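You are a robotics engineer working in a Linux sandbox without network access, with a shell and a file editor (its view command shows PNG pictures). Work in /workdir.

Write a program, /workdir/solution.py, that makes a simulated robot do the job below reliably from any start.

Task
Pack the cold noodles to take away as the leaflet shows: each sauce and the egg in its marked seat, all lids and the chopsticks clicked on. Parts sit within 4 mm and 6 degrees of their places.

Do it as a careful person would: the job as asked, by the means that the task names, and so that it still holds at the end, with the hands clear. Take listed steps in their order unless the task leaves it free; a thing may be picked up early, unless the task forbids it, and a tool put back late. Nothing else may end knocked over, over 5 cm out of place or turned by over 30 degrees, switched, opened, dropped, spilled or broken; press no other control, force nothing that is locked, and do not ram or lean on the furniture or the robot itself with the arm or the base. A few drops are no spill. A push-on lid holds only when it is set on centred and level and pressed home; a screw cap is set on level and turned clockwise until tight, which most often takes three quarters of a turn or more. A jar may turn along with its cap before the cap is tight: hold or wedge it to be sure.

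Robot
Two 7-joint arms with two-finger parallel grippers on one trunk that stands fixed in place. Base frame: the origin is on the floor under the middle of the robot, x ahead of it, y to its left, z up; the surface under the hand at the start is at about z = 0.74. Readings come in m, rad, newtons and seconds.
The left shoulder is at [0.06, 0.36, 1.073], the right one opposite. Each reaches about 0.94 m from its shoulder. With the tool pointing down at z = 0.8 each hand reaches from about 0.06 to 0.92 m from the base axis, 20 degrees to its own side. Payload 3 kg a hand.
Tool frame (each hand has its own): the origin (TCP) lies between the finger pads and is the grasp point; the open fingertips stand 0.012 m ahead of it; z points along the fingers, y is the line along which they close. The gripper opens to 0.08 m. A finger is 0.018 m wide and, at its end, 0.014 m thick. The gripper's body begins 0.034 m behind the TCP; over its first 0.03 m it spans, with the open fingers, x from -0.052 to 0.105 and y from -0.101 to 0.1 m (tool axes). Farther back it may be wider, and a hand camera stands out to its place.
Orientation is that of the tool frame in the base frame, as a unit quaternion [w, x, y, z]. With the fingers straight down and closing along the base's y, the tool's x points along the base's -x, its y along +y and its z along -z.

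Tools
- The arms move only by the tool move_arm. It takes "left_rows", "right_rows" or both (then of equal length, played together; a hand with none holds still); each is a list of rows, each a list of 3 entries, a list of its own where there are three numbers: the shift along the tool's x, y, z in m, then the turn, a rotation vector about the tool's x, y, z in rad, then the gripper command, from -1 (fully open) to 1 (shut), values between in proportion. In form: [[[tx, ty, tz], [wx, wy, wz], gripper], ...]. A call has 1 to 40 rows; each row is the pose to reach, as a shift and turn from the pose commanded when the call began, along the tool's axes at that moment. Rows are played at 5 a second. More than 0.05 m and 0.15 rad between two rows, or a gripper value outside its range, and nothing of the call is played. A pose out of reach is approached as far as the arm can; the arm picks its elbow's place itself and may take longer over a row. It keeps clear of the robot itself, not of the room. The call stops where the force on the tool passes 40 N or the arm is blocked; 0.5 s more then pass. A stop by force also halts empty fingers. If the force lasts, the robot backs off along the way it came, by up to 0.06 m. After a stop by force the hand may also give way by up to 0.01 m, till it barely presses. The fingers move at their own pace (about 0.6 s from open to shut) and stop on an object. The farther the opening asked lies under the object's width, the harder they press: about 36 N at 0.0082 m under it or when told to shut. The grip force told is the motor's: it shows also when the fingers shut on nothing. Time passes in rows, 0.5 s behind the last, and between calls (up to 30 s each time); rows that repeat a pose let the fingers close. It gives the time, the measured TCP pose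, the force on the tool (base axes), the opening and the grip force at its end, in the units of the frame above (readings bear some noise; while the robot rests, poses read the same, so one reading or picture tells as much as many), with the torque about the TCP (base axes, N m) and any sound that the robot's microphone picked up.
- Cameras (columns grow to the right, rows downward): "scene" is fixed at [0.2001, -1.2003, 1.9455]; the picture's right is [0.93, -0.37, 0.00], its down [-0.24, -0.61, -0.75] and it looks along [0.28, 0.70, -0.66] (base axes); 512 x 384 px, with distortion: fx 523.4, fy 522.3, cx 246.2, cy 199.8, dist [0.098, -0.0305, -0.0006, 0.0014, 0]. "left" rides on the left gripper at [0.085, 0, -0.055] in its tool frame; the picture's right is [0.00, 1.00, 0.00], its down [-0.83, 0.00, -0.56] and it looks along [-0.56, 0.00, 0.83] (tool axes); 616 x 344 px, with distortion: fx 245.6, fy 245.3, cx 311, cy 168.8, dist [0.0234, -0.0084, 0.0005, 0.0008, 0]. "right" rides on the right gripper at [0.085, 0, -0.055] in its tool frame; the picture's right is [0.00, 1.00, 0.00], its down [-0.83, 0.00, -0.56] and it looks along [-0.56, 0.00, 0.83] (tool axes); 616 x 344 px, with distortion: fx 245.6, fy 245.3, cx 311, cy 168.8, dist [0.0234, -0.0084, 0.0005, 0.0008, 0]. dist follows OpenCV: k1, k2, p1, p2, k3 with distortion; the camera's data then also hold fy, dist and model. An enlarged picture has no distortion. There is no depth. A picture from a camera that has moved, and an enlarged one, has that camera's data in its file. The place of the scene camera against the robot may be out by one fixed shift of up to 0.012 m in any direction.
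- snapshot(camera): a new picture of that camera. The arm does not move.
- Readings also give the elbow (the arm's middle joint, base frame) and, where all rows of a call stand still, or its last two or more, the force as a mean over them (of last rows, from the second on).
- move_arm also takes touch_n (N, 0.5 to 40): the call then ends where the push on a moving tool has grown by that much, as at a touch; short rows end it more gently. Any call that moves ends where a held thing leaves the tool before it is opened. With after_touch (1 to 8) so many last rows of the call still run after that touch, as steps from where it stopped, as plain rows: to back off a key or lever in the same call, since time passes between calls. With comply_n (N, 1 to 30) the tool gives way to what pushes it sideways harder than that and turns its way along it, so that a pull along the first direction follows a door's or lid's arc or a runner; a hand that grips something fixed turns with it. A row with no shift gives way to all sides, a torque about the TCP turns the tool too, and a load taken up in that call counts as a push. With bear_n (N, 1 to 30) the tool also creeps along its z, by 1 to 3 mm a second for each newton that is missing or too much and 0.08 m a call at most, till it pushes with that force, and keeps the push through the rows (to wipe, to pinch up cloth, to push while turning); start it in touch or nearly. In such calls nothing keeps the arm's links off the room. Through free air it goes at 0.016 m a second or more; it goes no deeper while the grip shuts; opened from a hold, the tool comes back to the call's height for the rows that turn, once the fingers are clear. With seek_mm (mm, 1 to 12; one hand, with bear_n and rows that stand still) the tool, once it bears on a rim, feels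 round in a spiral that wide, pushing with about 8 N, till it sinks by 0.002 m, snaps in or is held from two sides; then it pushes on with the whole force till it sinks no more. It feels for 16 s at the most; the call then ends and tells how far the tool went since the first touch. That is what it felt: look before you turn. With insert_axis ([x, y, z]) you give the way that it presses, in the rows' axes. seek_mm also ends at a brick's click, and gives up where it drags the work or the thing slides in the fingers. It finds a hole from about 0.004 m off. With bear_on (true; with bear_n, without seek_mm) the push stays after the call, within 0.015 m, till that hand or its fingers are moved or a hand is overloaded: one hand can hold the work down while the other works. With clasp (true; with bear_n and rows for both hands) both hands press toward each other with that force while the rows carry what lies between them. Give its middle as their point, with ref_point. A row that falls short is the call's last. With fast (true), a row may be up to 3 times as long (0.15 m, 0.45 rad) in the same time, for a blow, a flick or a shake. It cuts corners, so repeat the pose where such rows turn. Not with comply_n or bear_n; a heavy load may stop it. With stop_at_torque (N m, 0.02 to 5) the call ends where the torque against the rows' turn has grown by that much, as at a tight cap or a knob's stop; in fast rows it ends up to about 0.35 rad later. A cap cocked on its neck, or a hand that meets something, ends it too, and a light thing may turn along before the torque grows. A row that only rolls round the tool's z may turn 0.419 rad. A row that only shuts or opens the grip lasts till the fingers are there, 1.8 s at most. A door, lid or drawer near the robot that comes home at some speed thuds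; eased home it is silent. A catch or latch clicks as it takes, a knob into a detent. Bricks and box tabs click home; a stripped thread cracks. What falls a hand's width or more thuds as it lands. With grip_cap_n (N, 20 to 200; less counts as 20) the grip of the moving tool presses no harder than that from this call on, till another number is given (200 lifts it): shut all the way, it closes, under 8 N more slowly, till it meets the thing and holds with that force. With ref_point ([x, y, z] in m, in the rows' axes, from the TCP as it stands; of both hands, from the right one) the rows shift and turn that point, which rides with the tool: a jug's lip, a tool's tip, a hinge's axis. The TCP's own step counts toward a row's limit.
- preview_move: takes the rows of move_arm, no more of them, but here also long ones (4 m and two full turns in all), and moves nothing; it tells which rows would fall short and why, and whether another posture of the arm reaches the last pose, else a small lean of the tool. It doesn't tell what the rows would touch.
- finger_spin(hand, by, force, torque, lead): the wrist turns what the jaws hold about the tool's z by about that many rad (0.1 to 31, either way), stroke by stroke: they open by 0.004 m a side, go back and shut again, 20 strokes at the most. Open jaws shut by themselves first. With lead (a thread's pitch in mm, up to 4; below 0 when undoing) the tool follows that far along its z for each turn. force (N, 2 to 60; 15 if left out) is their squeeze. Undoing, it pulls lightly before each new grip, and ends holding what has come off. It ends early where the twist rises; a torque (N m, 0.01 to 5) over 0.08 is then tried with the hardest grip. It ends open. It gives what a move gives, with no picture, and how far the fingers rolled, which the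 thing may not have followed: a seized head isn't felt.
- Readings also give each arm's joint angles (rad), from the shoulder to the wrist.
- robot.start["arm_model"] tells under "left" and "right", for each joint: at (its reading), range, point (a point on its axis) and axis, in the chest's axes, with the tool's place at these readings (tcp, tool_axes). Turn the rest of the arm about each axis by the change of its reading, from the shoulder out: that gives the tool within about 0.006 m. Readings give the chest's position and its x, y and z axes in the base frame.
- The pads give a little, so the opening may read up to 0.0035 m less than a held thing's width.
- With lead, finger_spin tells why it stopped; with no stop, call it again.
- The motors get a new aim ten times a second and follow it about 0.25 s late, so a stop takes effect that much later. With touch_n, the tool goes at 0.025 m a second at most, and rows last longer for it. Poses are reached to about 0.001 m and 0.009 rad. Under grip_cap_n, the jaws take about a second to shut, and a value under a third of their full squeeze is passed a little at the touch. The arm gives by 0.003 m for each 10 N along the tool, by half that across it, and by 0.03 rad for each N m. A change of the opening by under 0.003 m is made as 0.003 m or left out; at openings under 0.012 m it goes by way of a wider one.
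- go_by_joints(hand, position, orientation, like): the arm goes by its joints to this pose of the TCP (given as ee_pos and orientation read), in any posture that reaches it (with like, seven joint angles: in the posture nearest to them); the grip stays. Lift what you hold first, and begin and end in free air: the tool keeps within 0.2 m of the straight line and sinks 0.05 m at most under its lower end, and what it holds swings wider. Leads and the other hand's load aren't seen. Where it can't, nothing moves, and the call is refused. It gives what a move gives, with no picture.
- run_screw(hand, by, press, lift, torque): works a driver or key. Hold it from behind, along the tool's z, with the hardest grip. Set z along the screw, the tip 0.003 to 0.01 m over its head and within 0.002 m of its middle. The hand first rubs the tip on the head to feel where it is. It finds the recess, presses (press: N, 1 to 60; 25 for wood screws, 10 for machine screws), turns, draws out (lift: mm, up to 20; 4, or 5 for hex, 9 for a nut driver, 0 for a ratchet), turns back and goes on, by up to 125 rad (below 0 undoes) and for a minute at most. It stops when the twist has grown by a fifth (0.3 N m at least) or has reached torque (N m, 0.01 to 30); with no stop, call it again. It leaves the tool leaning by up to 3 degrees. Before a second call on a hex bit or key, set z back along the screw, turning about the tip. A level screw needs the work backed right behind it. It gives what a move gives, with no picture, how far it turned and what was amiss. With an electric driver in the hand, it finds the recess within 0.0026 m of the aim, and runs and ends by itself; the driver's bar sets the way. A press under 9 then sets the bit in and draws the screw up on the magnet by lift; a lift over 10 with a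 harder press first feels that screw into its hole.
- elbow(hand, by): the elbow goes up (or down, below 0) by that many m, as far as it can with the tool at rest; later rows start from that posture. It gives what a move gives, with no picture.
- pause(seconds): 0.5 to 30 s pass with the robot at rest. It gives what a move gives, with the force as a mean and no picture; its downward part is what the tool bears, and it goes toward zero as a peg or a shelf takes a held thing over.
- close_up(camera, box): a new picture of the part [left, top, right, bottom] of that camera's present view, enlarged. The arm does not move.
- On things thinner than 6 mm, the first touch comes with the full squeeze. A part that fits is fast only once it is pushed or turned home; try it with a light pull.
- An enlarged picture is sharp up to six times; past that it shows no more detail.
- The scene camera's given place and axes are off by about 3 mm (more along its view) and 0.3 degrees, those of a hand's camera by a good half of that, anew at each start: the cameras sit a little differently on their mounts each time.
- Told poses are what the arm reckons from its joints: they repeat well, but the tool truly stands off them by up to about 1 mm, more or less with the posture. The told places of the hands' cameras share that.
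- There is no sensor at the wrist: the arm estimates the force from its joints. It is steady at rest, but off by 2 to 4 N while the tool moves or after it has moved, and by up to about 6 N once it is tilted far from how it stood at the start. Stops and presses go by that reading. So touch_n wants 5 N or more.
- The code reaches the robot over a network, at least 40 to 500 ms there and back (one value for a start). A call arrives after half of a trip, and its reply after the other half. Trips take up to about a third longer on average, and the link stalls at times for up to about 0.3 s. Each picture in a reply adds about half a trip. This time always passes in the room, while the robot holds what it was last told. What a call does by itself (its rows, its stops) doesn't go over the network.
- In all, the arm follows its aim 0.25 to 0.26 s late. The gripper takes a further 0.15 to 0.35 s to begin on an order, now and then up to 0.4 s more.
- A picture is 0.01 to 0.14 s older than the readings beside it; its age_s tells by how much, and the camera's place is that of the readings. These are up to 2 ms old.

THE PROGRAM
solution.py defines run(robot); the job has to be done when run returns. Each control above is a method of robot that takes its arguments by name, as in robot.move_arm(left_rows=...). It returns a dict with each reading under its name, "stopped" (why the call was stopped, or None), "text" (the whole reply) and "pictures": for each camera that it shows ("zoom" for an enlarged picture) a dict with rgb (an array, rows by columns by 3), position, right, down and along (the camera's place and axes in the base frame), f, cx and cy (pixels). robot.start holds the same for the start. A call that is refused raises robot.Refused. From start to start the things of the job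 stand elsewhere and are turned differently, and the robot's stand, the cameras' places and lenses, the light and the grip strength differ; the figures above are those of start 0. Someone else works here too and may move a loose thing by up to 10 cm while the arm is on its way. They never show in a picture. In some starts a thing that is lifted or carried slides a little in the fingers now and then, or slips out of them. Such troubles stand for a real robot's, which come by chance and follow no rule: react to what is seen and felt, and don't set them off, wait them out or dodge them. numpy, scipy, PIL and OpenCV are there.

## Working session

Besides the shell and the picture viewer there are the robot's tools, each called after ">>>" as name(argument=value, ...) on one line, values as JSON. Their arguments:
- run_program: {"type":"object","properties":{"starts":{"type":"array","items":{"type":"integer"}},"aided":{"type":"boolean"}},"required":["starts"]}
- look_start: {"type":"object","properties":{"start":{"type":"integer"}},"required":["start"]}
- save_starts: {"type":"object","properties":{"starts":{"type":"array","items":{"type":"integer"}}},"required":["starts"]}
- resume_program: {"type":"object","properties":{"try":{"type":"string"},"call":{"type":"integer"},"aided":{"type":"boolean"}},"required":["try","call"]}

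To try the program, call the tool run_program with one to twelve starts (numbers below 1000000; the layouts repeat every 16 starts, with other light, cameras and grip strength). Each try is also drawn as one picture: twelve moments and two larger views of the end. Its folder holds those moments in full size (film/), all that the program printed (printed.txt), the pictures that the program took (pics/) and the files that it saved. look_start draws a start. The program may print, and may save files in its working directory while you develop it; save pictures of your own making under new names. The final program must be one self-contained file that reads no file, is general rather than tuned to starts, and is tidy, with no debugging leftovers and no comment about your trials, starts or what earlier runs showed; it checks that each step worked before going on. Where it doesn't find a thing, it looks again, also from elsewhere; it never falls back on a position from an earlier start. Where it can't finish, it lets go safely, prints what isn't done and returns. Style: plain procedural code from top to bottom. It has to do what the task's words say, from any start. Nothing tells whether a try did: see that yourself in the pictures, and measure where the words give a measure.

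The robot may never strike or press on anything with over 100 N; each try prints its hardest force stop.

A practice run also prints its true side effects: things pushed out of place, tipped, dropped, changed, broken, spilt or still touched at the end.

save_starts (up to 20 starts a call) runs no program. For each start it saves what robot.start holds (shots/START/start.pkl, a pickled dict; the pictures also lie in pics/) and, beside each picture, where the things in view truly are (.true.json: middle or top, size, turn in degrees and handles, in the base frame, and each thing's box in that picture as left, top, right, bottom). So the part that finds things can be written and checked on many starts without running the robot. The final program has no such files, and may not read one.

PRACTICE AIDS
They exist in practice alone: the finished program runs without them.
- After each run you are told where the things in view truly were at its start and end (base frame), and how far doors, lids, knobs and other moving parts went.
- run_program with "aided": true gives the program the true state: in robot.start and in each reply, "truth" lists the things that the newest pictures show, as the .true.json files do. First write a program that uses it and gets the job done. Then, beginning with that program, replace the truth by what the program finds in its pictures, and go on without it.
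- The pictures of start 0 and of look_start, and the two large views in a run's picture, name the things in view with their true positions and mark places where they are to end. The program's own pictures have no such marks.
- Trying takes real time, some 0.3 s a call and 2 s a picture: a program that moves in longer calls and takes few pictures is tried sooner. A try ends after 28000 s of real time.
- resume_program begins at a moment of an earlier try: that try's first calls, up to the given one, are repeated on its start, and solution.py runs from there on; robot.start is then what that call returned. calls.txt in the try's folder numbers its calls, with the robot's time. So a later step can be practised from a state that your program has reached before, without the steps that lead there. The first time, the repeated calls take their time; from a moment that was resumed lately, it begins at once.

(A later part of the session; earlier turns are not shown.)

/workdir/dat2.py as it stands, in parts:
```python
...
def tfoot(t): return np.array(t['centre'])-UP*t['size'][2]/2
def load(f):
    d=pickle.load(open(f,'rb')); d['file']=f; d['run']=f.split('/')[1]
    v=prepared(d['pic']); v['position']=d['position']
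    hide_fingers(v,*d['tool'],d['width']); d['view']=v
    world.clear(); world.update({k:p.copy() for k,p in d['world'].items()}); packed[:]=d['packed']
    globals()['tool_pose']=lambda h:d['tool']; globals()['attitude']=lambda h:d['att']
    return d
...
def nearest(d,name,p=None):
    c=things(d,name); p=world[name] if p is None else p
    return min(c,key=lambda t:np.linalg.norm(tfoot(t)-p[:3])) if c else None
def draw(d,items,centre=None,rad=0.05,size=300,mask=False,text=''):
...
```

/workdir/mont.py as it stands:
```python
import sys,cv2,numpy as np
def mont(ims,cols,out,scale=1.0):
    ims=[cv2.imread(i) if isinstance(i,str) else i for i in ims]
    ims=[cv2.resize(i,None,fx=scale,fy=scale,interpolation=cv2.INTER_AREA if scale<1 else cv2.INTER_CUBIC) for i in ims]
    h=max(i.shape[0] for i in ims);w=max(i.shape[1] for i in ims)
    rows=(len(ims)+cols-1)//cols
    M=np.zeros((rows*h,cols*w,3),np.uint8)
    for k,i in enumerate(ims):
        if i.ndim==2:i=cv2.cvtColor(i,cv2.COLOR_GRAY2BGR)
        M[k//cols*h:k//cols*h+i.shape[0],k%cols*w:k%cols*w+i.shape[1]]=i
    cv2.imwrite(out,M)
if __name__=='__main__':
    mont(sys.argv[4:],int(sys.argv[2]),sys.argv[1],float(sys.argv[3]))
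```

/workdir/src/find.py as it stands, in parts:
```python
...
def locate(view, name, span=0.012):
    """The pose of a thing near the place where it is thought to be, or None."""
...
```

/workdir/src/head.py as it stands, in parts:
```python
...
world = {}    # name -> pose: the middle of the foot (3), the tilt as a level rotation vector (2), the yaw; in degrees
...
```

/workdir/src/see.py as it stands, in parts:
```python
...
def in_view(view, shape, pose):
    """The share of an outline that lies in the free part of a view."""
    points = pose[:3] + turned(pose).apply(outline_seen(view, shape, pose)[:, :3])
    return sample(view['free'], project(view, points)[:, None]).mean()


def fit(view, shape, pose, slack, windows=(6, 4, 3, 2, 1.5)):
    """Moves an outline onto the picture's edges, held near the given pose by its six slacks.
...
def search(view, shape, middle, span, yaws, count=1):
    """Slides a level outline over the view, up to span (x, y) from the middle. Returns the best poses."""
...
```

>>> run_program(starts=[1000,1001,1002,1003,1004,1005,1006,1007,1008,1009,1010,1011], aided=true)

```text
start 1000: the program ran to its end; ended at 415 s after 234 calls; force stops 0; side effects: none; picture: runs/055_start1000/film.png
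truly, at the start (base frame, m): takeaway bowl middle [0.761, 0.045, 0.771], turned -101.0 degrees; sauce insert middle [0.659, 0.268, 0.748], turned -67.0 degrees; chilli oil cup middle [0.726, -0.16, 0.755], turned -98.0 degrees; vinegar cup middle [0.782, -0.236, 0.755], turned -61.0 degrees; sesame paste cup middle [0.739, -0.091, 0.755], turned -89.0 degrees; tea egg middle [0.815, -0.126, 0.771], turned -88.0 degrees; cup lid middle [0.588, -0.089, 0.744], turned -95.0 degrees; cup lid middle [0.642, -0.18, 0.744], turned -73.0 degrees; cup lid middle [0.633, -0.279, 0.744], turned -86.0 degrees; dome lid middle [0.864, 0.294, 0.775], turned -77.0 degrees; chopstick pack middle [0.594, 0.059, 0.757], turned -99.0 degrees; chopstick rest middle [0.593, 0.055, 0.746], turned -99.0 degrees
truly, at the end (base frame, m): takeaway bowl middle [0.761, 0.045, 0.771], turned -101.0 degrees; sauce insert middle [0.761, 0.045, 0.8], turned -90.0 degrees; chilli oil cup middle [0.791, 0.074, 0.811], turned 34.0 degrees; vinegar cup middle [0.791, 0.015, 0.811], turned 96.0 degrees; sesame paste cup middle [0.733, 0.075, 0.811], turned 148.0 degrees; tea egg middle [0.732, 0.015, 0.823], turned -9.0 degrees; cup lid middle [0.791, 0.074, 0.824], turned -120.0 degrees; cup lid middle [0.791, 0.015, 0.824], turned 169.0 degrees; cup lid middle [0.733, 0.075, 0.826], turned -30.0 degrees; dome lid middle [0.761, 0.045, 0.831], turned -90.0 degrees; chopstick pack middle [0.761, 0.045, 0.859], turned -90.0 degrees
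packed 10 t=414 cpu=31 | ins0.0 chi0.8 vin0.4 ses1.7 lid0.0 lid0.0 lid0.0 egg0.8 dom0.0 cho0.0 | flipr@174; unflipr@202

start 1001: the program ran to its end; ended at 432 s after 230 calls; force stops 0; side effects: none; picture: runs/055_start1001/film.png
truly, at the start (base frame, m): takeaway bowl middle [0.775, 0.078, 0.771], turned -85.0 degrees; sauce insert middle [0.641, 0.285, 0.748], turned -77.0 degrees; chilli oil cup middle [0.775, -0.178, 0.755], turned -103.0 degrees; vinegar cup middle [0.76, -0.256, 0.755], turned -77.0 degrees; sesame paste cup middle [0.694, -0.076, 0.755], turned -102.0 degrees; tea egg middle [0.801, -0.087, 0.771], turned -104.0 degrees; cup lid middle [0.607, -0.088, 0.744], turned -70.0 degrees; cup lid middle [0.599, -0.165, 0.744], turned -84.0 degrees; cup lid middle [0.68, -0.321, 0.744], turned -77.0 degrees; dome lid middle [0.841, 0.3, 0.775], turned -87.0 degrees; chopstick pack middle [0.605, 0.066, 0.757], turned -99.0 degrees; chopstick rest middle [0.604, 0.061, 0.746], turned -99.0 degrees; egg stand middle [0.801, -0.087, 0.747], turned -104.0 degrees
truly, at the end (base frame, m): 
packed 10 t=431 cpu=33 | ins1.0 chi0.8 vin0.4 ses1.7 lid1.4 lid0.0 lid0.0 egg0.4 dom0.0 cho1.0 |

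start 1002: the program ran to its end; ended at 456 s after 232 calls; force stops 0; side effects: none; picture: runs/055_start1002/film.png
truly, at the start (base frame, m): takeaway bowl middle [0.778, 0.06, 0.771], turned -89.0 degrees; sauce insert middle [0.666, 0.293, 0.748], turned -105.0 degrees; chilli oil cup middle [0.701, -0.154, 0.755], turned -93.0 degrees; vinegar cup middle [0.722, -0.237, 0.755], turned -103.0 degrees; sesame paste cup middle [0.756, -0.059, 0.755], turned -90.0 degrees; tea egg middle [0.8, -0.143, 0.771], turned -63.0 degrees; cup lid middle [0.628, -0.097, 0.744], turned -86.0 degrees; cup lid middle [0.597, -0.184, 0.744], turned -95.0 degrees; cup lid middle [0.595, -0.291, 0.744], turned -115.0 degrees; dome lid middle [0.871, 0.297, 0.775], turned -75.0 degrees; chopstick pack middle [0.63, 0.06, 0.757], turned -102.0 degrees; chopstick rest middle [0.629, 0.055, 0.746], turned -102.0 degrees; egg stand middle [0.8, -0.143, 0.747], turned -63.0 degrees
truly, at the end (base frame, m): takeaway bowl middle [0.779, 0.06, 0.771], turned -89.0 degrees; sauce insert middle [0.779, 0.059, 0.8], turned -90.0 degrees; chilli oil cup middle [0.807, 0.088, 0.811], turned -37.0 degrees; vinegar cup middle [0.808, 0.03, 0.811], turned 65.0 degrees; sesame paste cup middle [0.75, 0.09, 0.811], turned 178.0 degrees; tea egg middle [0.749, 0.03, 0.823], turned 20.0 degrees; cup lid middle [0.808, 0.03, 0.824], turned 129.0 degrees; cup lid middle [0.808, 0.088, 0.826], turned -84.0 degrees; cup lid middle [0.75, 0.09, 0.824], turned -56.0 degrees; dome lid middle [0.778, 0.06, 0.832], turned -90.0 degrees; chopstick pack middle [0.778, 0.06, 0.86], turned -90.0 degrees
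packed 10 t=455 cpu=31 | ins1.0 chi1.8 vin1.0 ses1.5 lid1.0 lid0.0 lid0.0 egg0.8 dom1.0 cho0.0 | flipr@205; unflipr@209; flipr@210

start 1003: the program ran to its end; ended at 425 s after 228 calls; force stops 0; side effects: none; picture: runs/055_start1003/film.png
truly, at the start (base frame, m): takeaway bowl middle [0.759, 0.061, 0.771], turned -79.0 degrees; sauce insert middle [0.629, 0.256, 0.748], turned -90.0 degrees; chilli oil cup middle [0.696, -0.168, 0.755], turned -72.0 degrees; vinegar cup middle [0.824, -0.274, 0.755], turned -53.0 degrees; sesame paste cup middle [0.698, -0.08, 0.755], turned -95.0 degrees; tea egg middle [0.798, -0.101, 0.771], turned -106.0 degrees; cup lid middle [0.59, -0.094, 0.744], turned -102.0 degrees; cup lid middle [0.578, -0.176, 0.744], turned -91.0 degrees; cup lid middle [0.609, -0.277, 0.744], turned -76.0 degrees; dome lid middle [0.83, 0.287, 0.775], turned -85.0 degrees; chopstick pack middle [0.597, 0.066, 0.757], turned -84.0 degrees; chopstick rest middle [0.597, 0.061, 0.746], turned -84.0 degrees; egg stand middle [0.798, -0.101, 0.747], turned -106.0 degrees
truly, at the end (base frame, m): takeaway bowl middle [0.76, 0.061, 0.771], turned -79.0 degrees; sauce insert middle [0.761, 0.061, 0.8], turned -90.0 degrees; chilli oil cup middle [0.791, 0.091, 0.811], turned -8.0 degrees; vinegar cup middle [0.791, 0.031, 0.811], turned 70.0 degrees; sesame paste cup middle [0.732, 0.091, 0.811], turned -135.0 degrees; tea egg middle [0.731, 0.033, 0.823], turned -110.0 degrees; cup lid middle [0.791, 0.091, 0.826], turned -109.0 degrees; cup lid middle [0.791, 0.031, 0.826], turned 121.0 degrees; cup lid middle [0.733, 0.091, 0.826], turned -20.0 degrees; dome lid middle [0.76, 0.061, 0.831], turned -90.0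 degrees; chopstick pack middle [0.76, 0.06, 0.859], turned -90.0 degrees
packed 10 t=424 cpu=32 | ins1.0 chi0.4 vin0.4 ses0.8 lid0.0 lid0.0 lid1.0 egg1.7 dom0.0 cho1.0 |

start 1004: the program ran to its end; ended at 450 s after 238 calls; force stops 0; side effects: none; picture: runs/055_start1004/film.png
truly, at the start (base frame, m): takeaway bowl middle [0.778, 0.085, 0.771], turned -91.0 degrees; sauce insert middle [0.661, 0.269, 0.748], turned -79.0 degrees; chilli oil cup middle [0.792, -0.055, 0.755], turned -61.0 degrees; vinegar cup middle [0.689, -0.222, 0.755], turned -72.0 degrees; sesame paste cup middle [0.713, -0.122, 0.755], turned -91.0 degrees; tea egg middle [0.804, -0.168, 0.771], turned -57.0 degrees; cup lid middle [0.644, -0.09, 0.744], turned -82.0 degrees; cup lid middle [0.597, -0.168, 0.744], turned -83.0 degrees; cup lid middle [0.674, -0.316, 0.744], turned -61.0 degrees; dome lid middle [0.847, 0.282, 0.775], turned -93.0 degrees; chopstick pack middle [0.65, 0.052, 0.757], turned -90.0 degrees; egg stand middle [0.804, -0.168, 0.747], turned -57.0 degrees; chopstick rest middle [0.65, 0.047, 0.746], turned -90.0 degrees
truly, at the end (base frame, m): takeaway bowl middle [0.779, 0.085, 0.771], turned -91.0 degrees; sauce insert middle [0.779, 0.086, 0.8], turned -90.0 degrees; chilli oil cup middle [0.808, 0.116, 0.811], turned -94.0 degrees; vinegar cup middle [0.809, 0.055, 0.811], turned 16.0 degrees; sesame paste cup middle [0.751, 0.116, 0.811], turned -43.0 degrees; tea egg middle [0.75, 0.057, 0.823], turned 32.0 degrees; cup lid middle [0.808, 0.116, 0.824], turned -95.0 degrees; cup lid middle [0.809, 0.055, 0.824], turned 152.0 degrees; cup lid middle [0.751, 0.115, 0.826], turned -14.0 degrees; dome lid middle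 [0.779, 0.085, 0.831], turned -90.0 degrees; chopstick pack middle [0.779, 0.085, 0.859], turned -90.0 degrees
packed 10 t=449 cpu=30 | ins1.0 chi0.8 vin1.3 ses1.7 lid0.0 lid0.0 lid1.0 egg1.0 dom0.0 cho0.0 | flipr@83; unflipr@137

start 1005: the program ran to its end; ended at 467 s after 230 calls; force stops 0; side effects: none; picture: runs/055_start1005/film.png
truly, at the start (base frame, m): takeaway bowl middle [0.787, 0.034, 0.771], turned -89.0 degrees; sauce insert middle [0.639, 0.255, 0.748], turned -99.0 degrees; chilli oil cup middle [0.725, -0.177, 0.755], turned -98.0 degrees; vinegar cup middle [0.706, -0.269, 0.755], turned -72.0 degrees; sesame paste cup middle [0.717, -0.104, 0.755], turned -80.0 degrees; tea egg middle [0.811, -0.109, 0.771], turned -124.0 degrees; cup lid middle [0.617, -0.097, 0.744], turned -88.0 degrees; cup lid middle [0.623, -0.183, 0.744], turned -96.0 degrees; cup lid middle [0.621, -0.285, 0.744], turned -68.0 degrees; dome lid middle [0.827, 0.229, 0.775], turned -88.0 degrees; chopstick pack middle [0.617, 0.046, 0.757], turned -121.0 degrees; chopstick rest middle [0.614, 0.041, 0.746], turned -121.0 degrees; egg stand middle [0.811, -0.109, 0.747], turned -124.0 degrees
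truly, at the end (base frame, m): takeaway bowl middle [0.787, 0.034, 0.771], turned -89.0 degrees; sauce insert middle [0.788, 0.033, 0.8], turned -90.0 degrees; chilli oil cup middle [0.818, 0.064, 0.811], turned -30.0 degrees; vinegar cup middle [0.817, 0.004, 0.811], turned 48.0 degrees; sesame paste cup middle [0.759, 0.062, 0.811], turned -105.0 degrees; tea egg middle [0.757, 0.003, 0.823], turned -29.0 degrees; cup lid middle [0.818, 0.064, 0.824], turned -113.0 degrees; cup lid middle [0.817, 0.004, 0.824], turned 157.0 degrees; cup lid middle [0.759, 0.062, 0.824], turned -12.0 degrees; dome lid middle [0.787, 0.033, 0.832], turned -90.0 degrees; chopstick pack middle [0.787, 0.035, 0.86], turned -91.0 degrees
packed 10 t=465 cpu=32 | ins1.4 chi1.3 vin1.0 ses1.0 lid0.0 lid0.0 lid0.0 egg1.3 dom1.0 cho2.0 |

start 1006: the program ran to its end; ended at 417 s after 234 calls; force stops 0; side effects: none; picture: runs/055_start1006/film.png
truly, at the start (base frame, m): takeaway bowl middle [0.742, 0.052, 0.771], turned -76.0 degrees; sauce insert middle [0.659, 0.252, 0.748], turned -94.0 degrees; chilli oil cup middle [0.7, -0.179, 0.755], turned -90.0 degrees; vinegar cup middle [0.846, -0.251, 0.755], turned -99.0 degrees; sesame paste cup middle [0.688, -0.103, 0.755], turned -81.0 degrees; tea egg middle [0.804, -0.098, 0.771], turned -62.0 degrees; cup lid middle [0.603, -0.094, 0.744], turned -91.0 degrees; cup lid middle [0.623, -0.181, 0.744], turned -83.0 degrees; cup lid middle [0.637, -0.275, 0.744], turned -106.0 degrees; dome lid middle [0.839, 0.275, 0.775], turned -84.0 degrees; chopstick pack middle [0.596, 0.052, 0.757], turned -85.0 degrees; chopstick rest middle [0.596, 0.047, 0.746], turned -85.0 degrees; egg stand middle [0.804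, -0.098, 0.747], turned -62.0 degrees
truly, at the end (base frame, m): takeaway bowl middle [0.742, 0.051, 0.771], turned -76.0 degrees; sauce insert middle [0.743, 0.052, 0.8], turned -90.0 degrees; chilli oil cup middle [0.772, 0.081, 0.811], turned -23.0 degrees; vinegar cup middle [0.772, 0.023, 0.811], turned 37.0 degrees; sesame paste cup middle [0.713, 0.08, 0.811], turned -118.0 degrees; tea egg middle [0.713, 0.021, 0.823], turned 18.0 degrees; cup lid middle [0.772, 0.08, 0.826], turned -116.0 degrees; cup lid middle [0.772, 0.023, 0.824], turned -59.0 degrees; cup lid middle [0.713, 0.08, 0.824], turned -59.0 degrees; dome lid middle [0.742, 0.051, 0.831], turned -90.0 degrees; chopstick pack middle [0.742, 0.052, 0.859], turned -90.0 degrees
packed 10 t=417 cpu=37 | ins1.4 chi1.0 vin1.0 ses1.7 lid1.0 lid0.0 lid0.0 egg1.3 dom0.0 cho1.0 | go_over(sesame lid)@133; survey(sesame lid)@133

start 1007: the program ran to its end; ended at 930 s after 412 calls; force stops 0; side effects: none; picture: runs/055_start1007/film.png
truly, at the start (base frame, m): takeaway bowl middle [0.774, 0.056, 0.771], turned -93.0 degrees; sauce insert middle [0.626, 0.255, 0.748], turned -95.0 degrees; chilli oil cup middle [0.709, -0.19, 0.755], turned -81.0 degrees; vinegar cup middle [0.799, -0.257, 0.755], turned -83.0 degrees; sesame paste cup middle [0.733, -0.089, 0.755], turned -108.0 degrees; tea egg middle [0.819, -0.147, 0.771], turned -56.0 degrees; cup lid middle [0.641, -0.086, 0.744], turned -88.0 degrees; cup lid middle [0.624, -0.166, 0.744], turned -96.0 degrees; cup lid middle [0.701, -0.269, 0.744], turned -88.0 degrees; dome lid middle [0.827, 0.279, 0.775], turned -89.0 degrees; chopstick pack middle [0.636, 0.055, 0.757], turned -100.0 degrees;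 chopstick rest middle [0.635, 0.05, 0.746], turned -100.0 degrees
truly, at the end (base frame, m): takeaway bowl middle [0.776, 0.055, 0.771], turned -94.0 degrees; sauce insert middle [0.777, 0.055, 0.8], turned -90.0 degrees; chilli oil cup middle [0.806, 0.086, 0.811], turned -5.0 degrees; vinegar cup middle [0.807, 0.027, 0.811], turned 61.0 degrees; sesame paste cup middle [0.746, 0.085, 0.811], turned -79.0 degrees; tea egg middle [0.746, 0.025, 0.823], turned 32.0 degrees; cup lid middle [0.806, 0.086, 0.824], turned -124.0 degrees; cup lid middle [0.807, 0.027, 0.826], turned 140.0 degrees; cup lid middle [0.746, 0.085, 0.824], turned -43.0 degrees; dome lid middle [0.776, 0.055, 0.831], turned -89.0 degrees; chopstick pack middle [0.777, 0.057, 0.859], turned -89.0 degrees
packed 9 t=929 cpu=165 | ins1.0 chi1.5 vin1.7 ses1.3 lid0.0 lid0.0 lid0.0 egg1.3 dom0.0 cho2.2 | go_over(sesame)@65; survey(sesame)@65; flipr@210; press_home(chopsticks)@247; pick_up(chopsticks)@253; survey(chopsticks)@253; unflipr@262; go_over(chopsticks)@270; survey(chopsticks)@270; pick_up(chopsticks)@286; survey(chopsticks)@286; pick_up(chopsticks)@306; survey(chopsticks)@306; pick_up(chopsticks)@324; survey(chopsticks)@324; pick_up(chopsticks)@340; survey(chopsticks)@340; pick_up(chopsticks)@360; survey(chopsticks)@360; pick_up(chopsticks)@378; survey(chopsticks)@378; pick_up(chopsticks)@394; survey(chopsticks)@394

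start 1008: the program ran to its end; ended at 403 s after 234 calls; force stops 0; side effects: none; picture: runs/055_start1008/film.png
truly, at the start (base frame, m): takeaway bowl middle [0.752, 0.051, 0.771], turned -103.0 degrees; sauce insert middle [0.695, 0.259, 0.748], turned -88.0 degrees; chilli oil cup middle [0.787, -0.208, 0.755], turned -102.0 degrees; vinegar cup middle [0.694, -0.293, 0.755], turned -62.0 degrees; sesame paste cup middle [0.729, -0.102, 0.755], turned -100.0 degrees; tea egg middle [0.804, -0.086, 0.771], turned -90.0 degrees; cup lid middle [0.595, -0.081, 0.744], turned -89.0 degrees; cup lid middle [0.59, -0.163, 0.744], turned -81.0 degrees; cup lid middle [0.611, -0.277, 0.744], turned -118.0 degrees; dome lid middle [0.872, 0.302, 0.775], turned -85.0 degrees; chopstick pack middle [0.593, 0.057, 0.757], turned -105.0 degrees; chopstick rest middle [0.592, 0.052, 0.746], turned -105.0 degrees; egg stand middle [0.804, -0.086, 0.747], turned -90.0 degrees
truly, at the end (base frame, m): takeaway bowl middle [0.753, 0.05, 0.771], turned -103.0 degrees; sauce insert middle [0.754, 0.05, 0.8], turned -90.0 degrees; cup lid middle [0.783, 0.02, 0.824], turned 91.0 degrees; dome lid middle [0.753, 0.05, 0.831], turned -90.0 degrees; chopstick pack middle [0.753, 0.052, 0.859], turned -90.0 degrees
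packed 10 t=403 cpu=34 | ins1.0 chi0.4 vin0.8 ses0.8 lid0.0 lid0.0 lid0.0 egg0.8 dom0.0 cho2.0 |

start 1009: the program ran to its end; ended at 537 s after 272 calls; force stops 0; side effects: none; picture: runs/055_start1009/film.png
truly, at the start (base frame, m): takeaway bowl middle [0.76, 0.061, 0.771], turned -107.0 degrees; sauce insert middle [0.643, 0.253, 0.748], turned -93.0 degrees; chilli oil cup middle [0.774, -0.184, 0.755], turned -73.0 degrees; vinegar cup middle [0.769, -0.27, 0.755], turned -105.0 degrees; sesame paste cup middle [0.727, -0.083, 0.755], turned -84.0 degrees; tea egg middle [0.813, -0.099, 0.771], turned -75.0 degrees; cup lid middle [0.58, -0.092, 0.744], turned -100.0 degrees; cup lid middle [0.604, -0.172, 0.744], turned -88.0 degrees; cup lid middle [0.688, -0.263, 0.744], turned -66.0 degrees; dome lid middle [0.835, 0.276, 0.775], turned -79.0 degrees; chopstick pack middle [0.585, 0.065, 0.757], turned -81.0 degrees; chopstick rest middle [0.585, 0.06, 0.746], turned -81.0 degrees; egg stand middle [0.813, -0.099, 0.747], turned -75.0 degrees
truly, at the end (base frame, m): takeaway bowl middle [0.762, 0.061, 0.771], turned -107.0 degrees; sauce insert middle [0.763, 0.06, 0.8], turned -90.0 degrees; chilli oil cup middle [0.792, 0.089, 0.811], turned 38.0 degrees; vinegar cup middle [0.791, 0.031, 0.811], turned -15.0 degrees; sesame paste cup middle [0.734, 0.089, 0.811], turned -103.0 degrees; tea egg middle [0.735, 0.03, 0.823], turned -2.0 degrees; cup lid middle [0.792, 0.089, 0.824], turned -124.0 degrees; cup lid middle [0.791, 0.031, 0.826], turned -171.0 degrees; cup lid middle [0.734, 0.089, 0.826], turned -27.0 degrees; dome lid middle [0.762, 0.061, 0.831], turned -90.0 degrees; chopstick pack middle [0.762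, 0.06, 0.859], turned -91.0 degrees
packed 10 t=536 cpu=53 | ins1.4 chi1.0 vin1.8 ses1.0 lid0.0 lid0.0 lid0.0 egg1.7 dom0.0 cho1.0 | thud@52; slip@52; set_down(vinegar)@52; survey(vinegar)@52; thud@125; slip@125; set_down(vinegar lid)@125; survey(vinegar lid)@125; set_down(chopsticks)@234; survey(chopsticks)@240

start 1010: the program ran to its end; ended at 432 s after 226 calls; force stops 0; side effects: none; picture: runs/055_start1010/film.png
truly, at the start (base frame, m): takeaway bowl middle [0.789, 0.053, 0.771], turned -101.0 degrees; sauce insert middle [0.636, 0.282, 0.748], turned -100.0 degrees; chilli oil cup middle [0.691, -0.18, 0.755], turned -66.0 degrees; vinegar cup middle [0.714, -0.281, 0.755], turned -103.0 degrees; sesame paste cup middle [0.745, -0.089, 0.755], turned -82.0 degrees; tea egg middle [0.813, -0.168, 0.771], turned -75.0 degrees; cup lid middle [0.63, -0.098, 0.744], turned -83.0 degrees; cup lid middle [0.577, -0.174, 0.744], turned -80.0 degrees; cup lid middle [0.633, -0.307, 0.744], turned -129.0 degrees; dome lid middle [0.834, 0.289, 0.775], turned -97.0 degrees; chopstick pack middle [0.571, 0.063, 0.757], turned -92.0 degrees; egg stand middle [0.813, -0.168, 0.747], turned -75.0 degrees; chopstick rest middle [0.571, 0.058, 0.746], turned -92.0 degrees
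truly, at the end (base frame, m): takeaway bowl middle [0.791, 0.053, 0.771], turned -101.0 degrees; sauce insert middle [0.791, 0.053, 0.8], turned -90.0 degrees; chilli oil cup middle [0.821, 0.082, 0.811], turned -10.0 degrees; vinegar cup middle [0.821, 0.024, 0.811], turned 12.0 degrees; sesame paste cup middle [0.762, 0.083, 0.811], turned -10.0 degrees; tea egg middle [0.762, 0.024, 0.823], turned 12.0 degrees; cup lid middle [0.822, 0.082, 0.826], turned -88.0 degrees; cup lid middle [0.821, 0.024, 0.824], turned 162.0 degrees; cup lid middle [0.763, 0.083, 0.826], turned -73.0 degrees; dome lid middle [0.791, 0.053, 0.832], turned -90.0 degrees; chopstick pack middle [0.791, 0.052, 0.86], turned -90.0 degrees
packed 10 t=432 cpu=34 | ins0.0 chi0.8 vin0.8 ses0.8 lid1.0 lid0.0 lid1.0 egg1.0 dom0.0 cho1.0 |

start 1011: the program ran to its end; ended at 744 s after 330 calls; force stops 0; side effects: none; picture: runs/055_start1011/film.png
truly, at the start (base frame, m): takeaway bowl middle [0.793, 0.04, 0.771], turned -92.0 degrees; sauce insert middle [0.64, 0.279, 0.748], turned -98.0 degrees; chilli oil cup middle [0.827, -0.165, 0.755], turned -112.0 degrees; vinegar cup middle [0.702, -0.254, 0.755], turned -129.0 degrees; sesame paste cup middle [0.753, -0.135, 0.755], turned -82.0 degrees; tea egg middle [0.909, -0.097, 0.771], turned -91.0 degrees; cup lid middle [0.606, -0.084, 0.744], turned -96.0 degrees; cup lid middle [0.635, -0.175, 0.744], turned -80.0 degrees; cup lid middle [0.591, -0.286, 0.744], turned -75.0 degrees; dome lid middle [0.868, 0.246, 0.775], turned -120.0 degrees; chopstick pack middle [0.624, 0.056, 0.757], turned -84.0 degrees; chopstick rest middle [0.625, 0.051, 0.746], turned -84.0 degrees
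truly, at the end (base frame, m): takeaway bowl middle [0.794, 0.04, 0.771], turned -92.0 degrees; sauce insert middle [0.796, 0.04, 0.8], turned -91.0 degrees; chilli oil cup middle [0.827, 0.069, 0.811], turned -176.0 degrees; vinegar cup middle [0.826, 0.011, 0.811], turned 34.0 degrees; sesame paste cup middle [0.768, 0.071, 0.811], turned -16.0 degrees; tea egg middle [0.764, 0.013, 0.823], turned -94.0 degrees; cup lid middle [0.827, 0.068, 0.826], turned -116.0 degrees; cup lid middle [0.826, 0.011, 0.824], turned -121.0 degrees; cup lid middle [0.768, 0.071, 0.824], turned -3.0 degrees; dome lid middle [0.794, 0.04, 0.832], turned -91.0 degrees; chopstick pack middle [0.794, 0.04, 0.86], turned -91.0 degrees
packed 10 t=742 cpu=98 | ins2.0 chi0.8 vin1.5 ses1.4 lid1.0 lid0.0 lid0.0 egg2.8 dom0.0 cho0.0 | sits(sesame)@91; thud@143; slip@143; set_down(vinegar lid)@143; survey(vinegar lid)@143; pick_up(sesame lid)@183; survey(sesame lid)@183; set_down(chopsticks)@271; survey(chopsticks)@277; set_down(chopsticks)@290; survey(chopsticks)@296
```

```bash
cd /workdir; grep -A75 "PACK chopsticks" runs/055_start1007/log.txt | cut -c1-200; grep -n "heard" runs/055_start1007/log.txt
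```

```text
=== PACK chopsticks call 206
 grasp chopsticks {'cost': 1.5, 'hand': 'right', 'wide': 0.04, 'offset': 0.08, 'goal': [0.77, 0.06, 0.86, 0.0, 0.0, 91.33], 'take': [-99.99, 20.0], 'put': [-88.67, 20.0]}
NOTE flipr@210
   joints [-1.59 -0.92  1.83  1.87  1.36  1.2   1.5 ] [0.6213, -0.0231, 0.9503] from [-1.56 -0.6   1.67  2.12  0.57  1.2  -0.63  0.56 -0.25  0.98]
 look 39 go_over right call 212 t 441.9
  locate chopsticks [ 0.6362  0.0571  0.752  -0.0176  0.0092 79.8696] err [0.2 2.1 0. ] dyaw -0.1 tilt 0/0
  go_over chopsticks True call 212
   move True call 213 off [-0.3  0.7  0.7] [ 0.  -0.1] F [-1.2, -0.5, -2.0]
 look 40 pick_up right call 214 t 445.9
  locate chopsticks [ 0.6365  0.0564  0.752   0.0441 -0.005  79.8271] err [0.5 1.4 0. ] dyaw -0.2 tilt 0/0
   move True call 215 off [ 0.4 -0.1  0.1] [-0.   0.3] F [-1.8, -1.0, -1.6]
   fingers 0.0120 0.0176 44.3
  pick_up chopsticks True call 216
 look 41 set_down right call 219 t 455.5
  in_fingers chopsticks change [-0.2 -0.4  0.   0.  -0.   0.4] err [-1.1  1.   0.5] dyaw 0.8 tilt 0/0 w 0.0173 44.0
  locate dome [ 0.7766  0.0575  0.796   0.      0.     91.3328] err [0.6 2.5 0. ] dyaw 0.3 tilt 0/0
   move True call 222 off [ 0.3  0.2 -0.3] [0.1 0.1] F [0.0, 0.9, -1.5]
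   fingers 0.0300 0.0304 0.0
  set_down chopsticks True call 224
 press chopsticks ['left', np.float64(-178.6672188387477), 0]
   fingers 0.0400 0.04 0.1
   move True call 229 off [ 0.3 -0.2  0.5] [ 0.2 -0.2] F [0.4, -2.3, 2.0]
   push [0.7768 0.0575 0.8837] [0.0, -2.1, 0.6] False
   push [0.7771 0.0575 0.8801] [0.7, -1.1, 1.6] False
   push [0.7772 0.0577 0.8773] [1.1, -1.2, 0.7] False
   push [0.7773 0.0574 0.8758] [0.7, -1.1, 3.1] False
   push [0.7773 0.0575 0.8756] [-1.5, 0.1, 7.5] False
   push [0.7773 0.0574 0.8755] [-0.7, -1.1, 10.6] False
   push [0.7774 0.0573 0.8754] [-2.3, -0.4, 15.4] False
   move True call 238 off [ 0.3 -0.  -0.8] [-0.4 -0. ] F [0.9, -1.2, 0.0]
   push [0.7769 0.0574 0.8827] [0.3, -1.3, 0.9] False
   push [0.7771 0.0572 0.8788] [0.2, -1.1, 0.6] False
   push [0.7776 0.0578 0.8765] [-0.3, -0.9, -0.2] False
   push [0.7775 0.0577 0.8759] [-0.8, -0.3, 3.8] False
   push [0.7776 0.0578 0.8757] [-0.1, -1.0, 6.5] False
   push [0.7779 0.0577 0.8756] [-1.7, 1.4, 11.7] False
   push [0.778  0.0575 0.8755] [-3.5, 0.1, 16.0] False
   push [0.778  0.0573 0.8754] [-3.3, 1.2, 20.2] False
  press_home chopsticks False call 247
NOTE press_home(chopsticks)@247
 grasp chopsticks {'cost': 0.73, 'hand': 'left', 'wide': 0.03, 'offset': 0.03, 'goal': [0.78, 0.06, 0.86, 0.0, 0.0, 91.33], 'take': [91.33, 20.0], 'put': [91.33, 20.0]}
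 look 42 go_over left call 251 t 512.2
  locate chopsticks [ 0.7774  0.0525  0.861  -0.0437  0.0038 91.187 ] err [ 0.4 -4.5  7. ] dyaw 0.2 tilt 0/0
  go_over chopsticks True call 251
   move True call 252 off [ 0.   0.4 -0.4] [-0.3  0.1] F [0.5, -0.1, -0.1]
 look 43 pick_up left call 253 t 516.1
  locate chopsticks [ 0.7773  0.0573  0.8548 -0.0154 -0.0016 91.0759] err [0.3 0.3 0.8] dyaw 0.1 tilt 0/0
  pick_up chopsticks False call 253
NOTE pick_up(chopsticks)@253
NOTE survey(chopsticks)@253
 look 44 survey left call 256 t 522.4
 look 45 survey left call 258 t 527.0
 look 46 survey left call 260 t 533.0
NOTE unflipr@262
   joints [-0.54 -0.22  0.28  2.45  0.09  0.91  1.24] [0.5013, -0.4711, 1.018] from [-1.69 -0.91  1.28  2.38  0.91  1.29  0.63  0.5  -0.47  1.02]
 look 47 survey right call 264 t 546.2
 look 48 survey right call 266 t 550.9
  survey bowl [0.777 0.058 0.74  0.    0.    0.   ] err [1.1 2.7 0. ] dyaw 0.0 tilt 0/0
  survey chopsticks [ 0.502 -0.193  0.745  0.     0.    89.793] err [-275.3 -249.5 -108.9] dyaw -1.2 tilt 0/0
 grasp chopsticks {'cost': 0.8, 'hand': 'left', 'wide': 0.04, 'offset': 0.03, 'goal': [0.78, 0.06, 0.86, 0.0, 0.0, 91.33], 'take': [89.79, 25.0], 'put': [91.33, 25.0]}
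 look 49 go_over left call 270 t 564.3
  locate chopsticks [ 0.5132 -0.182   0.752  -0.005  -0.0381 89.8362] err [-263.8 -239.  -102. ] dyaw -1.2 tilt 0/0
  go_over chopsticks False call 270
NOTE go_over(chopsticks)@270
NOTE survey(chopsticks)@270
 look 50 survey left call 273 t 570.8
 look 51 survey left call 275 t 576.7
 look 52 survey left call 277 t 581.5
 look 53 survey right call 280 t 589.7
  survey bowl [0.777 0.058 0.74  0.    0.    0.   ] err [1.1 2.7 0. ] dyaw 0.0 tilt 0/0
  survey chopsticks [ 0.504 -0.193  0.744  0.     0.    89.91 ] err [-273.4 -249.6 -110.4] dyaw -1.1 tilt 0/0
 grasp chopsticks {'cost': 0.8, 'hand': 'left', 'wide': 0.04, 'offset': 0.03, 'goal': [0.78, 0.06, 0.86, 0.0, 0.0, 91.33], 'take': [89.91, 25.0], 'put': [91.33, 25.0]}
 look 54 go_over left call 284 t 603.0
  locate chopsticks [ 0.5165 -0.1879  0.74   -0.0185  0.0194 89.9437] err [-260.5 -244.9 -114. ] dyaw -1.1 tilt 0/0
  go_over chopsticks True call 284
   move True call 285 off [-0.4  0.4 -0.4] [-0.2 -0.3] F [1.3, -1.4, -0.8]
137:   >> call 109 239.0 heard: snap
155:   >> call 126 274.8 heard: snap
193:   >> call 161 335.2 heard: snap
242:   >> call 205 421.8 heard: snap
```

```bash
cd /workdir; for s in 1009 1011; do grep -A75 "PACK chopsticks" runs/055_start$s/log.txt | grep -v "survey bowl\|fingers 0" | cut -c1-200 | head -50; done
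```

```text
=== PACK chopsticks call 222
 grasp chopsticks {'cost': 0.83, 'hand': 'left', 'wide': 0.04, 'offset': 0.03, 'goal': [0.76, 0.06, 0.86, 0.0, 0.0, 89.83], 'take': [98.56, 25.0], 'put': [89.83, 25.0]}
 look 42 go_over left call 227 t 454.1
  locate chopsticks [ 0.5848  0.0635  0.752  -0.0096  0.0022 98.4968] err [-0.2 -1.5 -0. ] dyaw -0.5 tilt 0/0
  go_over chopsticks True call 227
   move True call 228 off [-0.1 -0.4 -0.3] [0.  0.2] F [-0.4, 1.5, -0.1]
 look 43 pick_up left call 229 t 457.9
  locate chopsticks [ 0.5845  0.0636  0.752  -0.0135 -0.0125 98.5578] err [-0.5 -1.4  0. ] dyaw -0.4 tilt 0/0
   move True call 230 off [0.1 0.1 0.2] [-0.1 -0.1] F [-0.9, 0.0, -0.7]
  pick_up chopsticks True call 231
 look 44 set_down left call 234 t 467.4
  in_fingers chopsticks change None [([0.761, 0.062, 0.917], 2)] w 0.0187 30.2
  set_down chopsticks False call 234
NOTE set_down(chopsticks)@234
   move True call 238 off [-0.   0.3  0.3] [-0.2  0.5] F [-1.7, 1.6, 1.7]
NOTE survey(chopsticks)@240
 look 45 survey left call 243 t 486.6
  survey chopsticks [ 0.583  0.064  0.751  0.     0.    98.177] err [-1.7 -1.3 -1.1] dyaw 0.2 tilt 0/0
 grasp chopsticks {'cost': 0.88, 'hand': 'left', 'wide': 0.04, 'offset': 0.03, 'goal': [0.76, 0.06, 0.86, 0.0, 0.0, 89.83], 'take': [98.18, 25.0], 'put': [89.83, 25.0]}
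 look 46 go_over left call 246 t 495.6
  locate chopsticks [ 0.5849  0.0636  0.752  -0.0449 -0.0045 98.1618] err [-0.1 -1.4 -0. ] dyaw 0.2 tilt 0/0
  go_over chopsticks True call 246
   move True call 247 off [ 0.7 -0.8  0.2] [-0.1 -0. ] F [-1.1, 0.5, 0.0]
 look 47 pick_up left call 248 t 499.4
  locate chopsticks [ 0.5848  0.0635  0.7522  0.1979  0.0282 98.3236] err [-0.2 -1.5  0.2] dyaw 0.3 tilt 0/0
   move True call 249 off [0.1 0.9 0.2] [-0.1 -0. ] F [-1.0, 0.7, 0.4]
  pick_up chopsticks True call 250
 look 48 set_down left call 253 t 508.9
  in_fingers chopsticks change [-0.5  1.1  0.   0.  -0.   0.8] err [-0.5 -0.2 -0.6] dyaw 0.5 tilt 0/1 w 0.0187 30.3
  locate dome [ 0.7614  0.06    0.796   0.      0.     89.83  ] err [ 0.4 -1.   0. ] dyaw -0.2 tilt 0/0
   move True call 256 off [-0.  -0.1  1.8] [0.1 0. ] F [-2.5, -1.5, 3.1]
  set_down chopsticks True call 258
 press chopsticks ['left', np.float64(-0.17000324372997966), 0]
   move True call 261 off [ 0.8 -0.7 -0.3] [ 0.2 -0.2] F [-0.6, 0.3, -0.1]
   push [0.7623 0.059  0.8835] [-0.8, -0.4, 0.3] False
   push [0.7621 0.0588 0.8818] [-1.9, 0.6, 3.1] False
   push [0.7623 0.0591 0.881 ] [-1.4, 0.0, 7.2] False
   >> call 265 529.4 heard: snap
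   push [0.7623 0.059  0.8763] [1.9, -2.7, 4.0] True
  press_home chopsticks True call 266
 look 49 sits_in_place left call 267 t 531.0
  locate dome [ 0.7615  0.0601  0.7955  0.      0.     89.8317] err [-0.5 -0.9 -0.5] dyaw -0.2 tilt 0/0
  locate chopsticks [ 0.7606  0.0592  0.8547 -0.0171  0.0187 88.9839] err [-1.4 -0.8  0.7] dyaw -0.0 tilt 0/0
  sits chopsticks True [-0.9 -0.9 -3.3 -0.   0.  -0.8]
The noodles are packed.
ins1.4 chi1.0 vin1.8 ses1.0 lid0.0 lid0.0 lid0.0 egg1.7 dom0.0 cho1.0
=== PACK chopsticks call 259
 grasp chopsticks {'cost': 0.84, 'hand': 'left', 'wide': 0.04, 'offset': 0.03, 'goal': [0.79, 0.04, 0.86, 0.0, 0.0, 89.61], 'take': [96.11, 25.0], 'put': [89.61, 25.0]}
 look 51 go_over left call 264 t 604.5
  locate chopsticks [ 0.6243  0.0551  0.752  -0.0586 -0.0009 96.0989] err [ 0.3 -0.9 -0. ] dyaw 0.1 tilt 0/0
  go_over chopsticks True call 264
   move True call 265 off [ 0.3  0.7 -0.7] [-0.1 -0.2] F [0.0, 0.6, -0.5]
 look 52 pick_up left call 266 t 608.5
  locate chopsticks [ 0.6246  0.0553  0.7521  0.1076  0.0121 96.2162] err [ 0.6 -0.7  0.1] dyaw 0.2 tilt 0/0
   move True call 267 off [ 0.1 -0.6  0.1] [-0.   0.1] F [-0.1, 0.9, -0.8]
  pick_up chopsticks True call 268
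 look 53 set_down left call 271 t 619.1
  in_fingers chopsticks change None [([0.794, 0.04, 0.917], 0)] w 0.0184 36.3
  set_down chopsticks False call 271
NOTE set_down(chopsticks)@271
   move True call 275 off [ 0.2 -0.4  0.3] [0.  0.2] F [0.3, 0.2, -2.1]
NOTE survey(chopsticks)@277
 look 54 survey left call 280 t 639.5
  survey chopsticks [ 0.624  0.055  0.75   0.     0.    96.522] err [ 0.1 -1.3 -2.3] dyaw 0.5 tilt 0/0
 grasp chopsticks {'cost': 0.9, 'hand': 'left', 'wide': 0.04, 'offset': 0.03, 'goal': [0.79, 0.04, 0.86, 0.0, 0.0, 89.61], 'take': [96.52, 30.0], 'put': [89.61, 30.0]}
 look 55 go_over left call 283 t 648.8
  locate chopsticks [ 0.6242  0.0549  0.7519 -0.0426 -0.0052 96.5017] err [ 0.2 -1.1 -0.1] dyaw 0.5 tilt 0/0
  go_over chopsticks True call 283
   move True call 284 off [0.1 0.9 0.5] [-0.2 -0.1] F [-0.3, 1.1, -0.7]
 look 56 pick_up left call 285 t 652.8
  locate chopsticks [ 0.6244  0.0552  0.752   0.0452 -0.001  96.5508] err [ 0.4 -0.8  0. ] dyaw 0.6 tilt 0/0
   move True call 286 off [ 0.2 -0.5 -0. ] [-0.2 -0.1] F [-1.6, 0.0, -1.0]
  pick_up chopsticks True call 287
 look 57 set_down left call 290 t 662.8
  in_fingers chopsticks change None [([0.794, 0.041, 0.915], 3)] w 0.0184 37.0
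  set_down chopsticks False call 290
NOTE set_down(chopsticks)@290
   move True call 294 off [ 0.5 -0.6  1.5] [-0.3  0.4] F [-0.9, 1.8, 1.4]
NOTE survey(chopsticks)@296
 look 58 survey left call 299 t 682.9
 look 59 survey left call 301 t 687.5
  survey chopsticks [ 0.625  0.054  0.75   0.     0.    96.328] err [ 0.6 -0.6 -2. ] dyaw 0.3 tilt 0/0
 grasp chopsticks {'cost': 0.91, 'hand': 'left', 'wide': 0.04, 'offset': 0.03, 'goal': [0.79, 0.04, 0.86, 0.0, 0.0, 89.61], 'take': [96.33, 30.0], 'put': [89.61, 30.0]}
 look 60 go_over left call 304 t 697.1
  locate chopsticks [ 0.6238  0.0548  0.7519 -0.0275 -0.0069 96.3789] err [-0.2 -0.2 -0.1] dyaw 0.4 tilt 0/0
  go_over chopsticks True call 304
   move True call 305 off [ 0.2  0.3 -0.1] [-0.  0.] F [-1.1, 0.8, -1.1]
 look 61 pick_up left call 306 t 701.1
  locate chopsticks [ 0.6238  0.055   0.752   0.0047  0.0024 96.3523] err [-0.2  0.  -0. ] dyaw 0.4 tilt 0/0
   move True call 307 off [-0.1 -0.3  0.5] [-0.  0.] F [-0.3, -0.3, -0.4]
  pick_up chopsticks True call 308
 look 62 set_down left call 311 t 711.4
  in_fingers chopsticks change [ 0.  -0.1  0.  -0.   0.   0.1] err [ 0.  -0.1 -0.5] dyaw -0.1 tilt 1/0 w 0.0184 36.8
  locate dome [ 0.7947  0.0399  0.7955  0.      0.     89.606 ] err [ 0.7 -0.1 -1.5] dyaw 0.6 tilt 0/0
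   move True call 314 off [-0.4  0.3  2.6] [-0.1  0.7] F [-1.8, 0.3, 5.5]
  set_down chopsticks True call 316
```

```bash
cd /workdir; cat > k98.py <<'E'
import glob,re,os
for r in sorted(glob.glob('runs/04[0256]_start*')+glob.glob('runs/05[15]_start*')):
    L=open(r+'/log.txt').read()
    if 'PACK chopsticks' not in L: continue
    L=L.split('PACK chopsticks')[1].split('\n'); out=[]
    for i,l in enumerate(L):
        if l.startswith(' grasp'):
            m=re.search(r"'hand': '(.)\w+'.*'offset': ([\d.]+).*'put': \[(.*?), (.*?)\]",l); out.append('|%s %s %.0f/%.0f'%(m[1],m[2],float(m[3]),float(m[4])) if m else '|none')
        if 'in_fingers' in l: out.append('f'+(re.search(r'err (\[.*?\])',l)[1].replace('  ',' ') if 'err' in l else 'None'))
        if 'locate dome' in l and 'in_fingers' in L[i-1]: out.append('d'+(re.search(r'err (\[.*?\])',l)[1].replace('  ',' ') if 'err' in l else 'None'))
        if l.startswith('  press_home'): out.append('P'+l.split()[2][0]+' z'+[x for x in L[:i] if x.startswith('   push')][-1].split()[3][2:6] if any(x.startswith('   push') for x in L[:i]) else 'P-')
    s=' '.join(out)
    if 'PF' in s or 'None' in s or '|r' in s: print(r[5:].replace('_start',':'),s[:230])
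E
python k98.py
```

```text
040:111 |r 0.08 -90/20 f[-0.3 1.2 -0. ] d[-0.6 0.5 -0.3] PT z8764
040:112 |r 0.04 -86/25 f[-0.4 -0.4 0.6] d[-1.  1.3 -0.3] PT z8747
040:114 |l 0.03 89/20 f[-1. -0.1 0. ] d[ 0.5 -0.9 -1. ] PF z8753 |l 0.03 89/20 f[-0.1 -0.7 0.2] d[ 0.1 -0.1 -0.6] PT z8769
040:115 |l 0.03 90/25 f[-0.1 0.1 -0.3] d[ 0.8 -0.6 -1.5] PF z8767 |l 0.03 90/20 f[ 0.4 0.3 -0.6] d[-0.1 0.4 -0.9] PT z8772
040:116 |l 0.03 90/20 f[ 0.1 1.5 -0.1] d[ 1.1 -0.5 -1.3] PF z8766 |l 0.03 90/20 f[ 0.  1.4 -0.1] d[ 0.4 1.4 -3.2] PT z8768
040:117 |r 0.08 -91/25 f[-0.5 0.9 -0.3] d[ 0.1 2.2 -0.3] PT z8766
040:121 |r 0.03 -91/30 f[-0.9 1. -1.4] d[ 0.1 1.1 -1.5] PT z876
042:140 |r 0.08 -90/25 f[-0.1 0.2 -0.1] d[ 0.9 0.1 -0.9] PT z8757
042:144 |r 0.04 -89/25 f[-1. -1.1 1.8] d[-0.3 -1.1 -2.2] PT z8754
042:148 |l 0.03 90/20 f[0.7 1.3 2.8] d[ 1.2 -1.2 -1.6] PF z8766 |l 0.03 90/20 f[ 0.5 0.2 -0.7] d[ 1.3 -1.4 -1.5] PF z8765 |l 0.03 90/20 f[-0.3 -0.1 -0. ] d[ 1. -0.2 -1.4] PT z8771
042:149 |r 0.08 -89/25 f[-0.9 0.7 -0.3] d[-0.6 1.5 -3.4] PT z8778
042:150 |l 0.08 90/20 f[0.1 0. 0.1] d[ 1. -0.7 -1.9] PF z8748 |l 0.03 90/20 f[-0.5 -1.4 0.5] d[ 1.6 0. -1.9] PT z8756
045:152 |r 0.08 -90/25 f[0.2 0.8 3.6] d[ 1.3 -0.2 -0.9] PT z8758
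045:153 |r 0.03 -90/30 fNone |r 0.03 -90/25 fNone |r 0.03 -90/25 f[ 0.3 -0.5 -0.2] d[ 0.9 0.4 -0.1] PT z8765
045:154 |r 0.08 -90/20 f[-0.9 1.1 -0.7] d[ 0.6 0.8 -2. ] PT z8771
045:155 |l 0.08 90/20 f[-0.9 -0.8 -0.7] d[ 0.6 -1.9 -1.2] PF z8767 |l 0.03 90/20 f[ 0.1 0.1 -1.1] d[ 0.9 -0.3 -1.8] PT z8775
045:156 |r 0.08 -90/25 f[-1.6 0.5 -0. ] d[-0.6 0.4 -0.8] PT z8762
045:158 |l 0.08 91/25 f[-0.2 -1.3 -0.3] d[-0.7 -1. -1.3] PF z8757 |l 0.03 91/20 f[-0.5 -1.2 0.5] d[-0.8 0.5 -1.8] PT z8764
045:159 |r 0.08 -90/20 f[0.3 0.6 0.4] d[ 1.2 0.7 -0.7] PT z8764
046:143 |r 0.08 -89/20 f[ 0.2 -0.5 -0.3] d[ 1.3 0.3 -0.8] PT z8773
046:160 |r 0.04 -90/25 f[-0.2 -0.1 -0. ] d[ 0.6 1. -0.8] PT z8778
046:165 |r 0.08 -89/25 f[-1.7 0.1 -0.8] d[ 0.1 -0.1 -0.9] PT z8761
046:169 |r 0.03 -90/30 f[-0.3 0.7 -0.6] d[ 0.5 0.5 -0.2] PT z8763
046:170 |r 0.08 -87/20 f[ 0.1 0.3 -0.5] d[ 0.7 1.1 -0.9] PT z8767
046:172 |r 0.08 -90/25 f[-0.7 0.2 -0.6] d[ 0.4 -0.3 -0.8] PT z8775
051:186 |r 0.08 -90/20 f[-0.9 0.9 0.3] d[ 0.1 1.1 -0. ] PT z8764
051:188 |r 0.08 -90/25 f[-0.3 -0.1 -0.1] d[-0.8 -0.4 -3.2] PT z877
051:191 |r 0.08 -89/20 f[-0.9 0.3 -0.1] d[-1.2 -0.2 -1.5] PT z8773
051:192 |r 0.04 -90/25 f[ 0.8 -1.2 -0.1] d[ 0.8 -2.7 -1.8] PT z8774
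051:197 |r 0.08 -89/25 f[-0.  1.1 -0.6] d[-0.1 1.1 -0.3] PT z8765
055:1000 |r 0.08 -90/20 f[-0.8 0.8 -0. ] d[ 0.8 0.8 -0.8] PT z8761
055:1001 |r 0.03 -90/30 f[-0.6 -0.5 -0.2] d[-0.7 -0.6 -3.3] PT z8779
055:1002 |r 0.08 -90/20 f[-0.3 0.6 -0.1] d[ 1.1 0.9 -0.7] PT z8772
055:1004 |r 0.08 -90/25 f[ 0.7 -1.6 0.2] d[ 0.8 -1.5 -0.1] PT z8752
055:1007 |r 0.08 -89/20 f[-1.1 1.  0.5] d[0.6 2.5 0. ] PF z8754 |l 0.03 91/20 |l 0.03 91/25 |l 0.03 91/25 |l 0.03 91/25 |l 0.03 91/25 |l 0.03 91/25 |l 0.03 91/25 |l 0.03 91/25 |l 0.03 91/25
055:1008 |r 0.04 -90/25 f[0.4 0.1 0.3] d[ 0.3 0.9 -0. ] PT z8766
055:1009 |l 0.03 90/25 fNone |l 0.03 90/25 f[-0.5 -0.2 -0.6] d[ 0.4 -1.  0. ] PT z8763
055:1011 |l 0.03 90/25 fNone |l 0.03 90/30 fNone |l 0.03 90/30 f[ 0. -0.1 -0.5] d[ 0.7 -0.1 -1.5] PT z8776
```

```bash
cd /workdir; cat > k99.py <<'E'
from dat2 import *
ims=[]
for f in ['runs/055_start1009/044_set_down.pk','runs/055_start1011/053_set_down.pk','runs/055_start1011/057_set_down.pk','runs/055_start1007/041_set_down.pk']:
    d=load(f); v=d['view']; was=world['chopsticks']; t=nearest(d,'chopsticks')
    s,p=fit(v,'chopsticks',was,(0.002,0.002,0.0003,0.3,0.3,2))
    print(f,'share %.2f'%s,'was-true',((was[:3]-tfoot(t))*1000).round(1),t['tilt'],(p-was).round(4),in_view(v,'chopsticks',was))
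    ims.append(draw(d,[('chopsticks',was,(0,255,0))]+([('dome',locate(v,'dome'),(255,0,0))] if '1007' in f else [])))
cv2.imwrite('m.png',np.vstack([np.hstack(ims[:2]),np.hstack(ims[2:])]))
E
python k99.py
```

```text
runs/055_start1009/044_set_down.pk share 0.33 was-true [ 0.5 -1.7  1. ] 2 [-0.0002 -0.     -0.     -0.0001 -0.0007  0.1235] 0.41477272
runs/055_start1011/053_set_down.pk share 0.26 was-true [-0.  -0.4 -0.4] 0 [-0.0002  0.     -0.     -0.002  -0.0007  0.1551] 0.25834516
runs/055_start1011/057_set_down.pk share 0.32 was-true [-0.1 -0.3  2.7] 3 [ 0.0004  0.     -0.     -0.0029  0.0013  0.1503] 0.42382812
runs/055_start1007/041_set_down.pk share 0.57 was-true [-0.9  1.4  0.5] 0 [-0.0002 -0.0004  0.      0.0087 -0.0013  0.3969] 0.38014916
```

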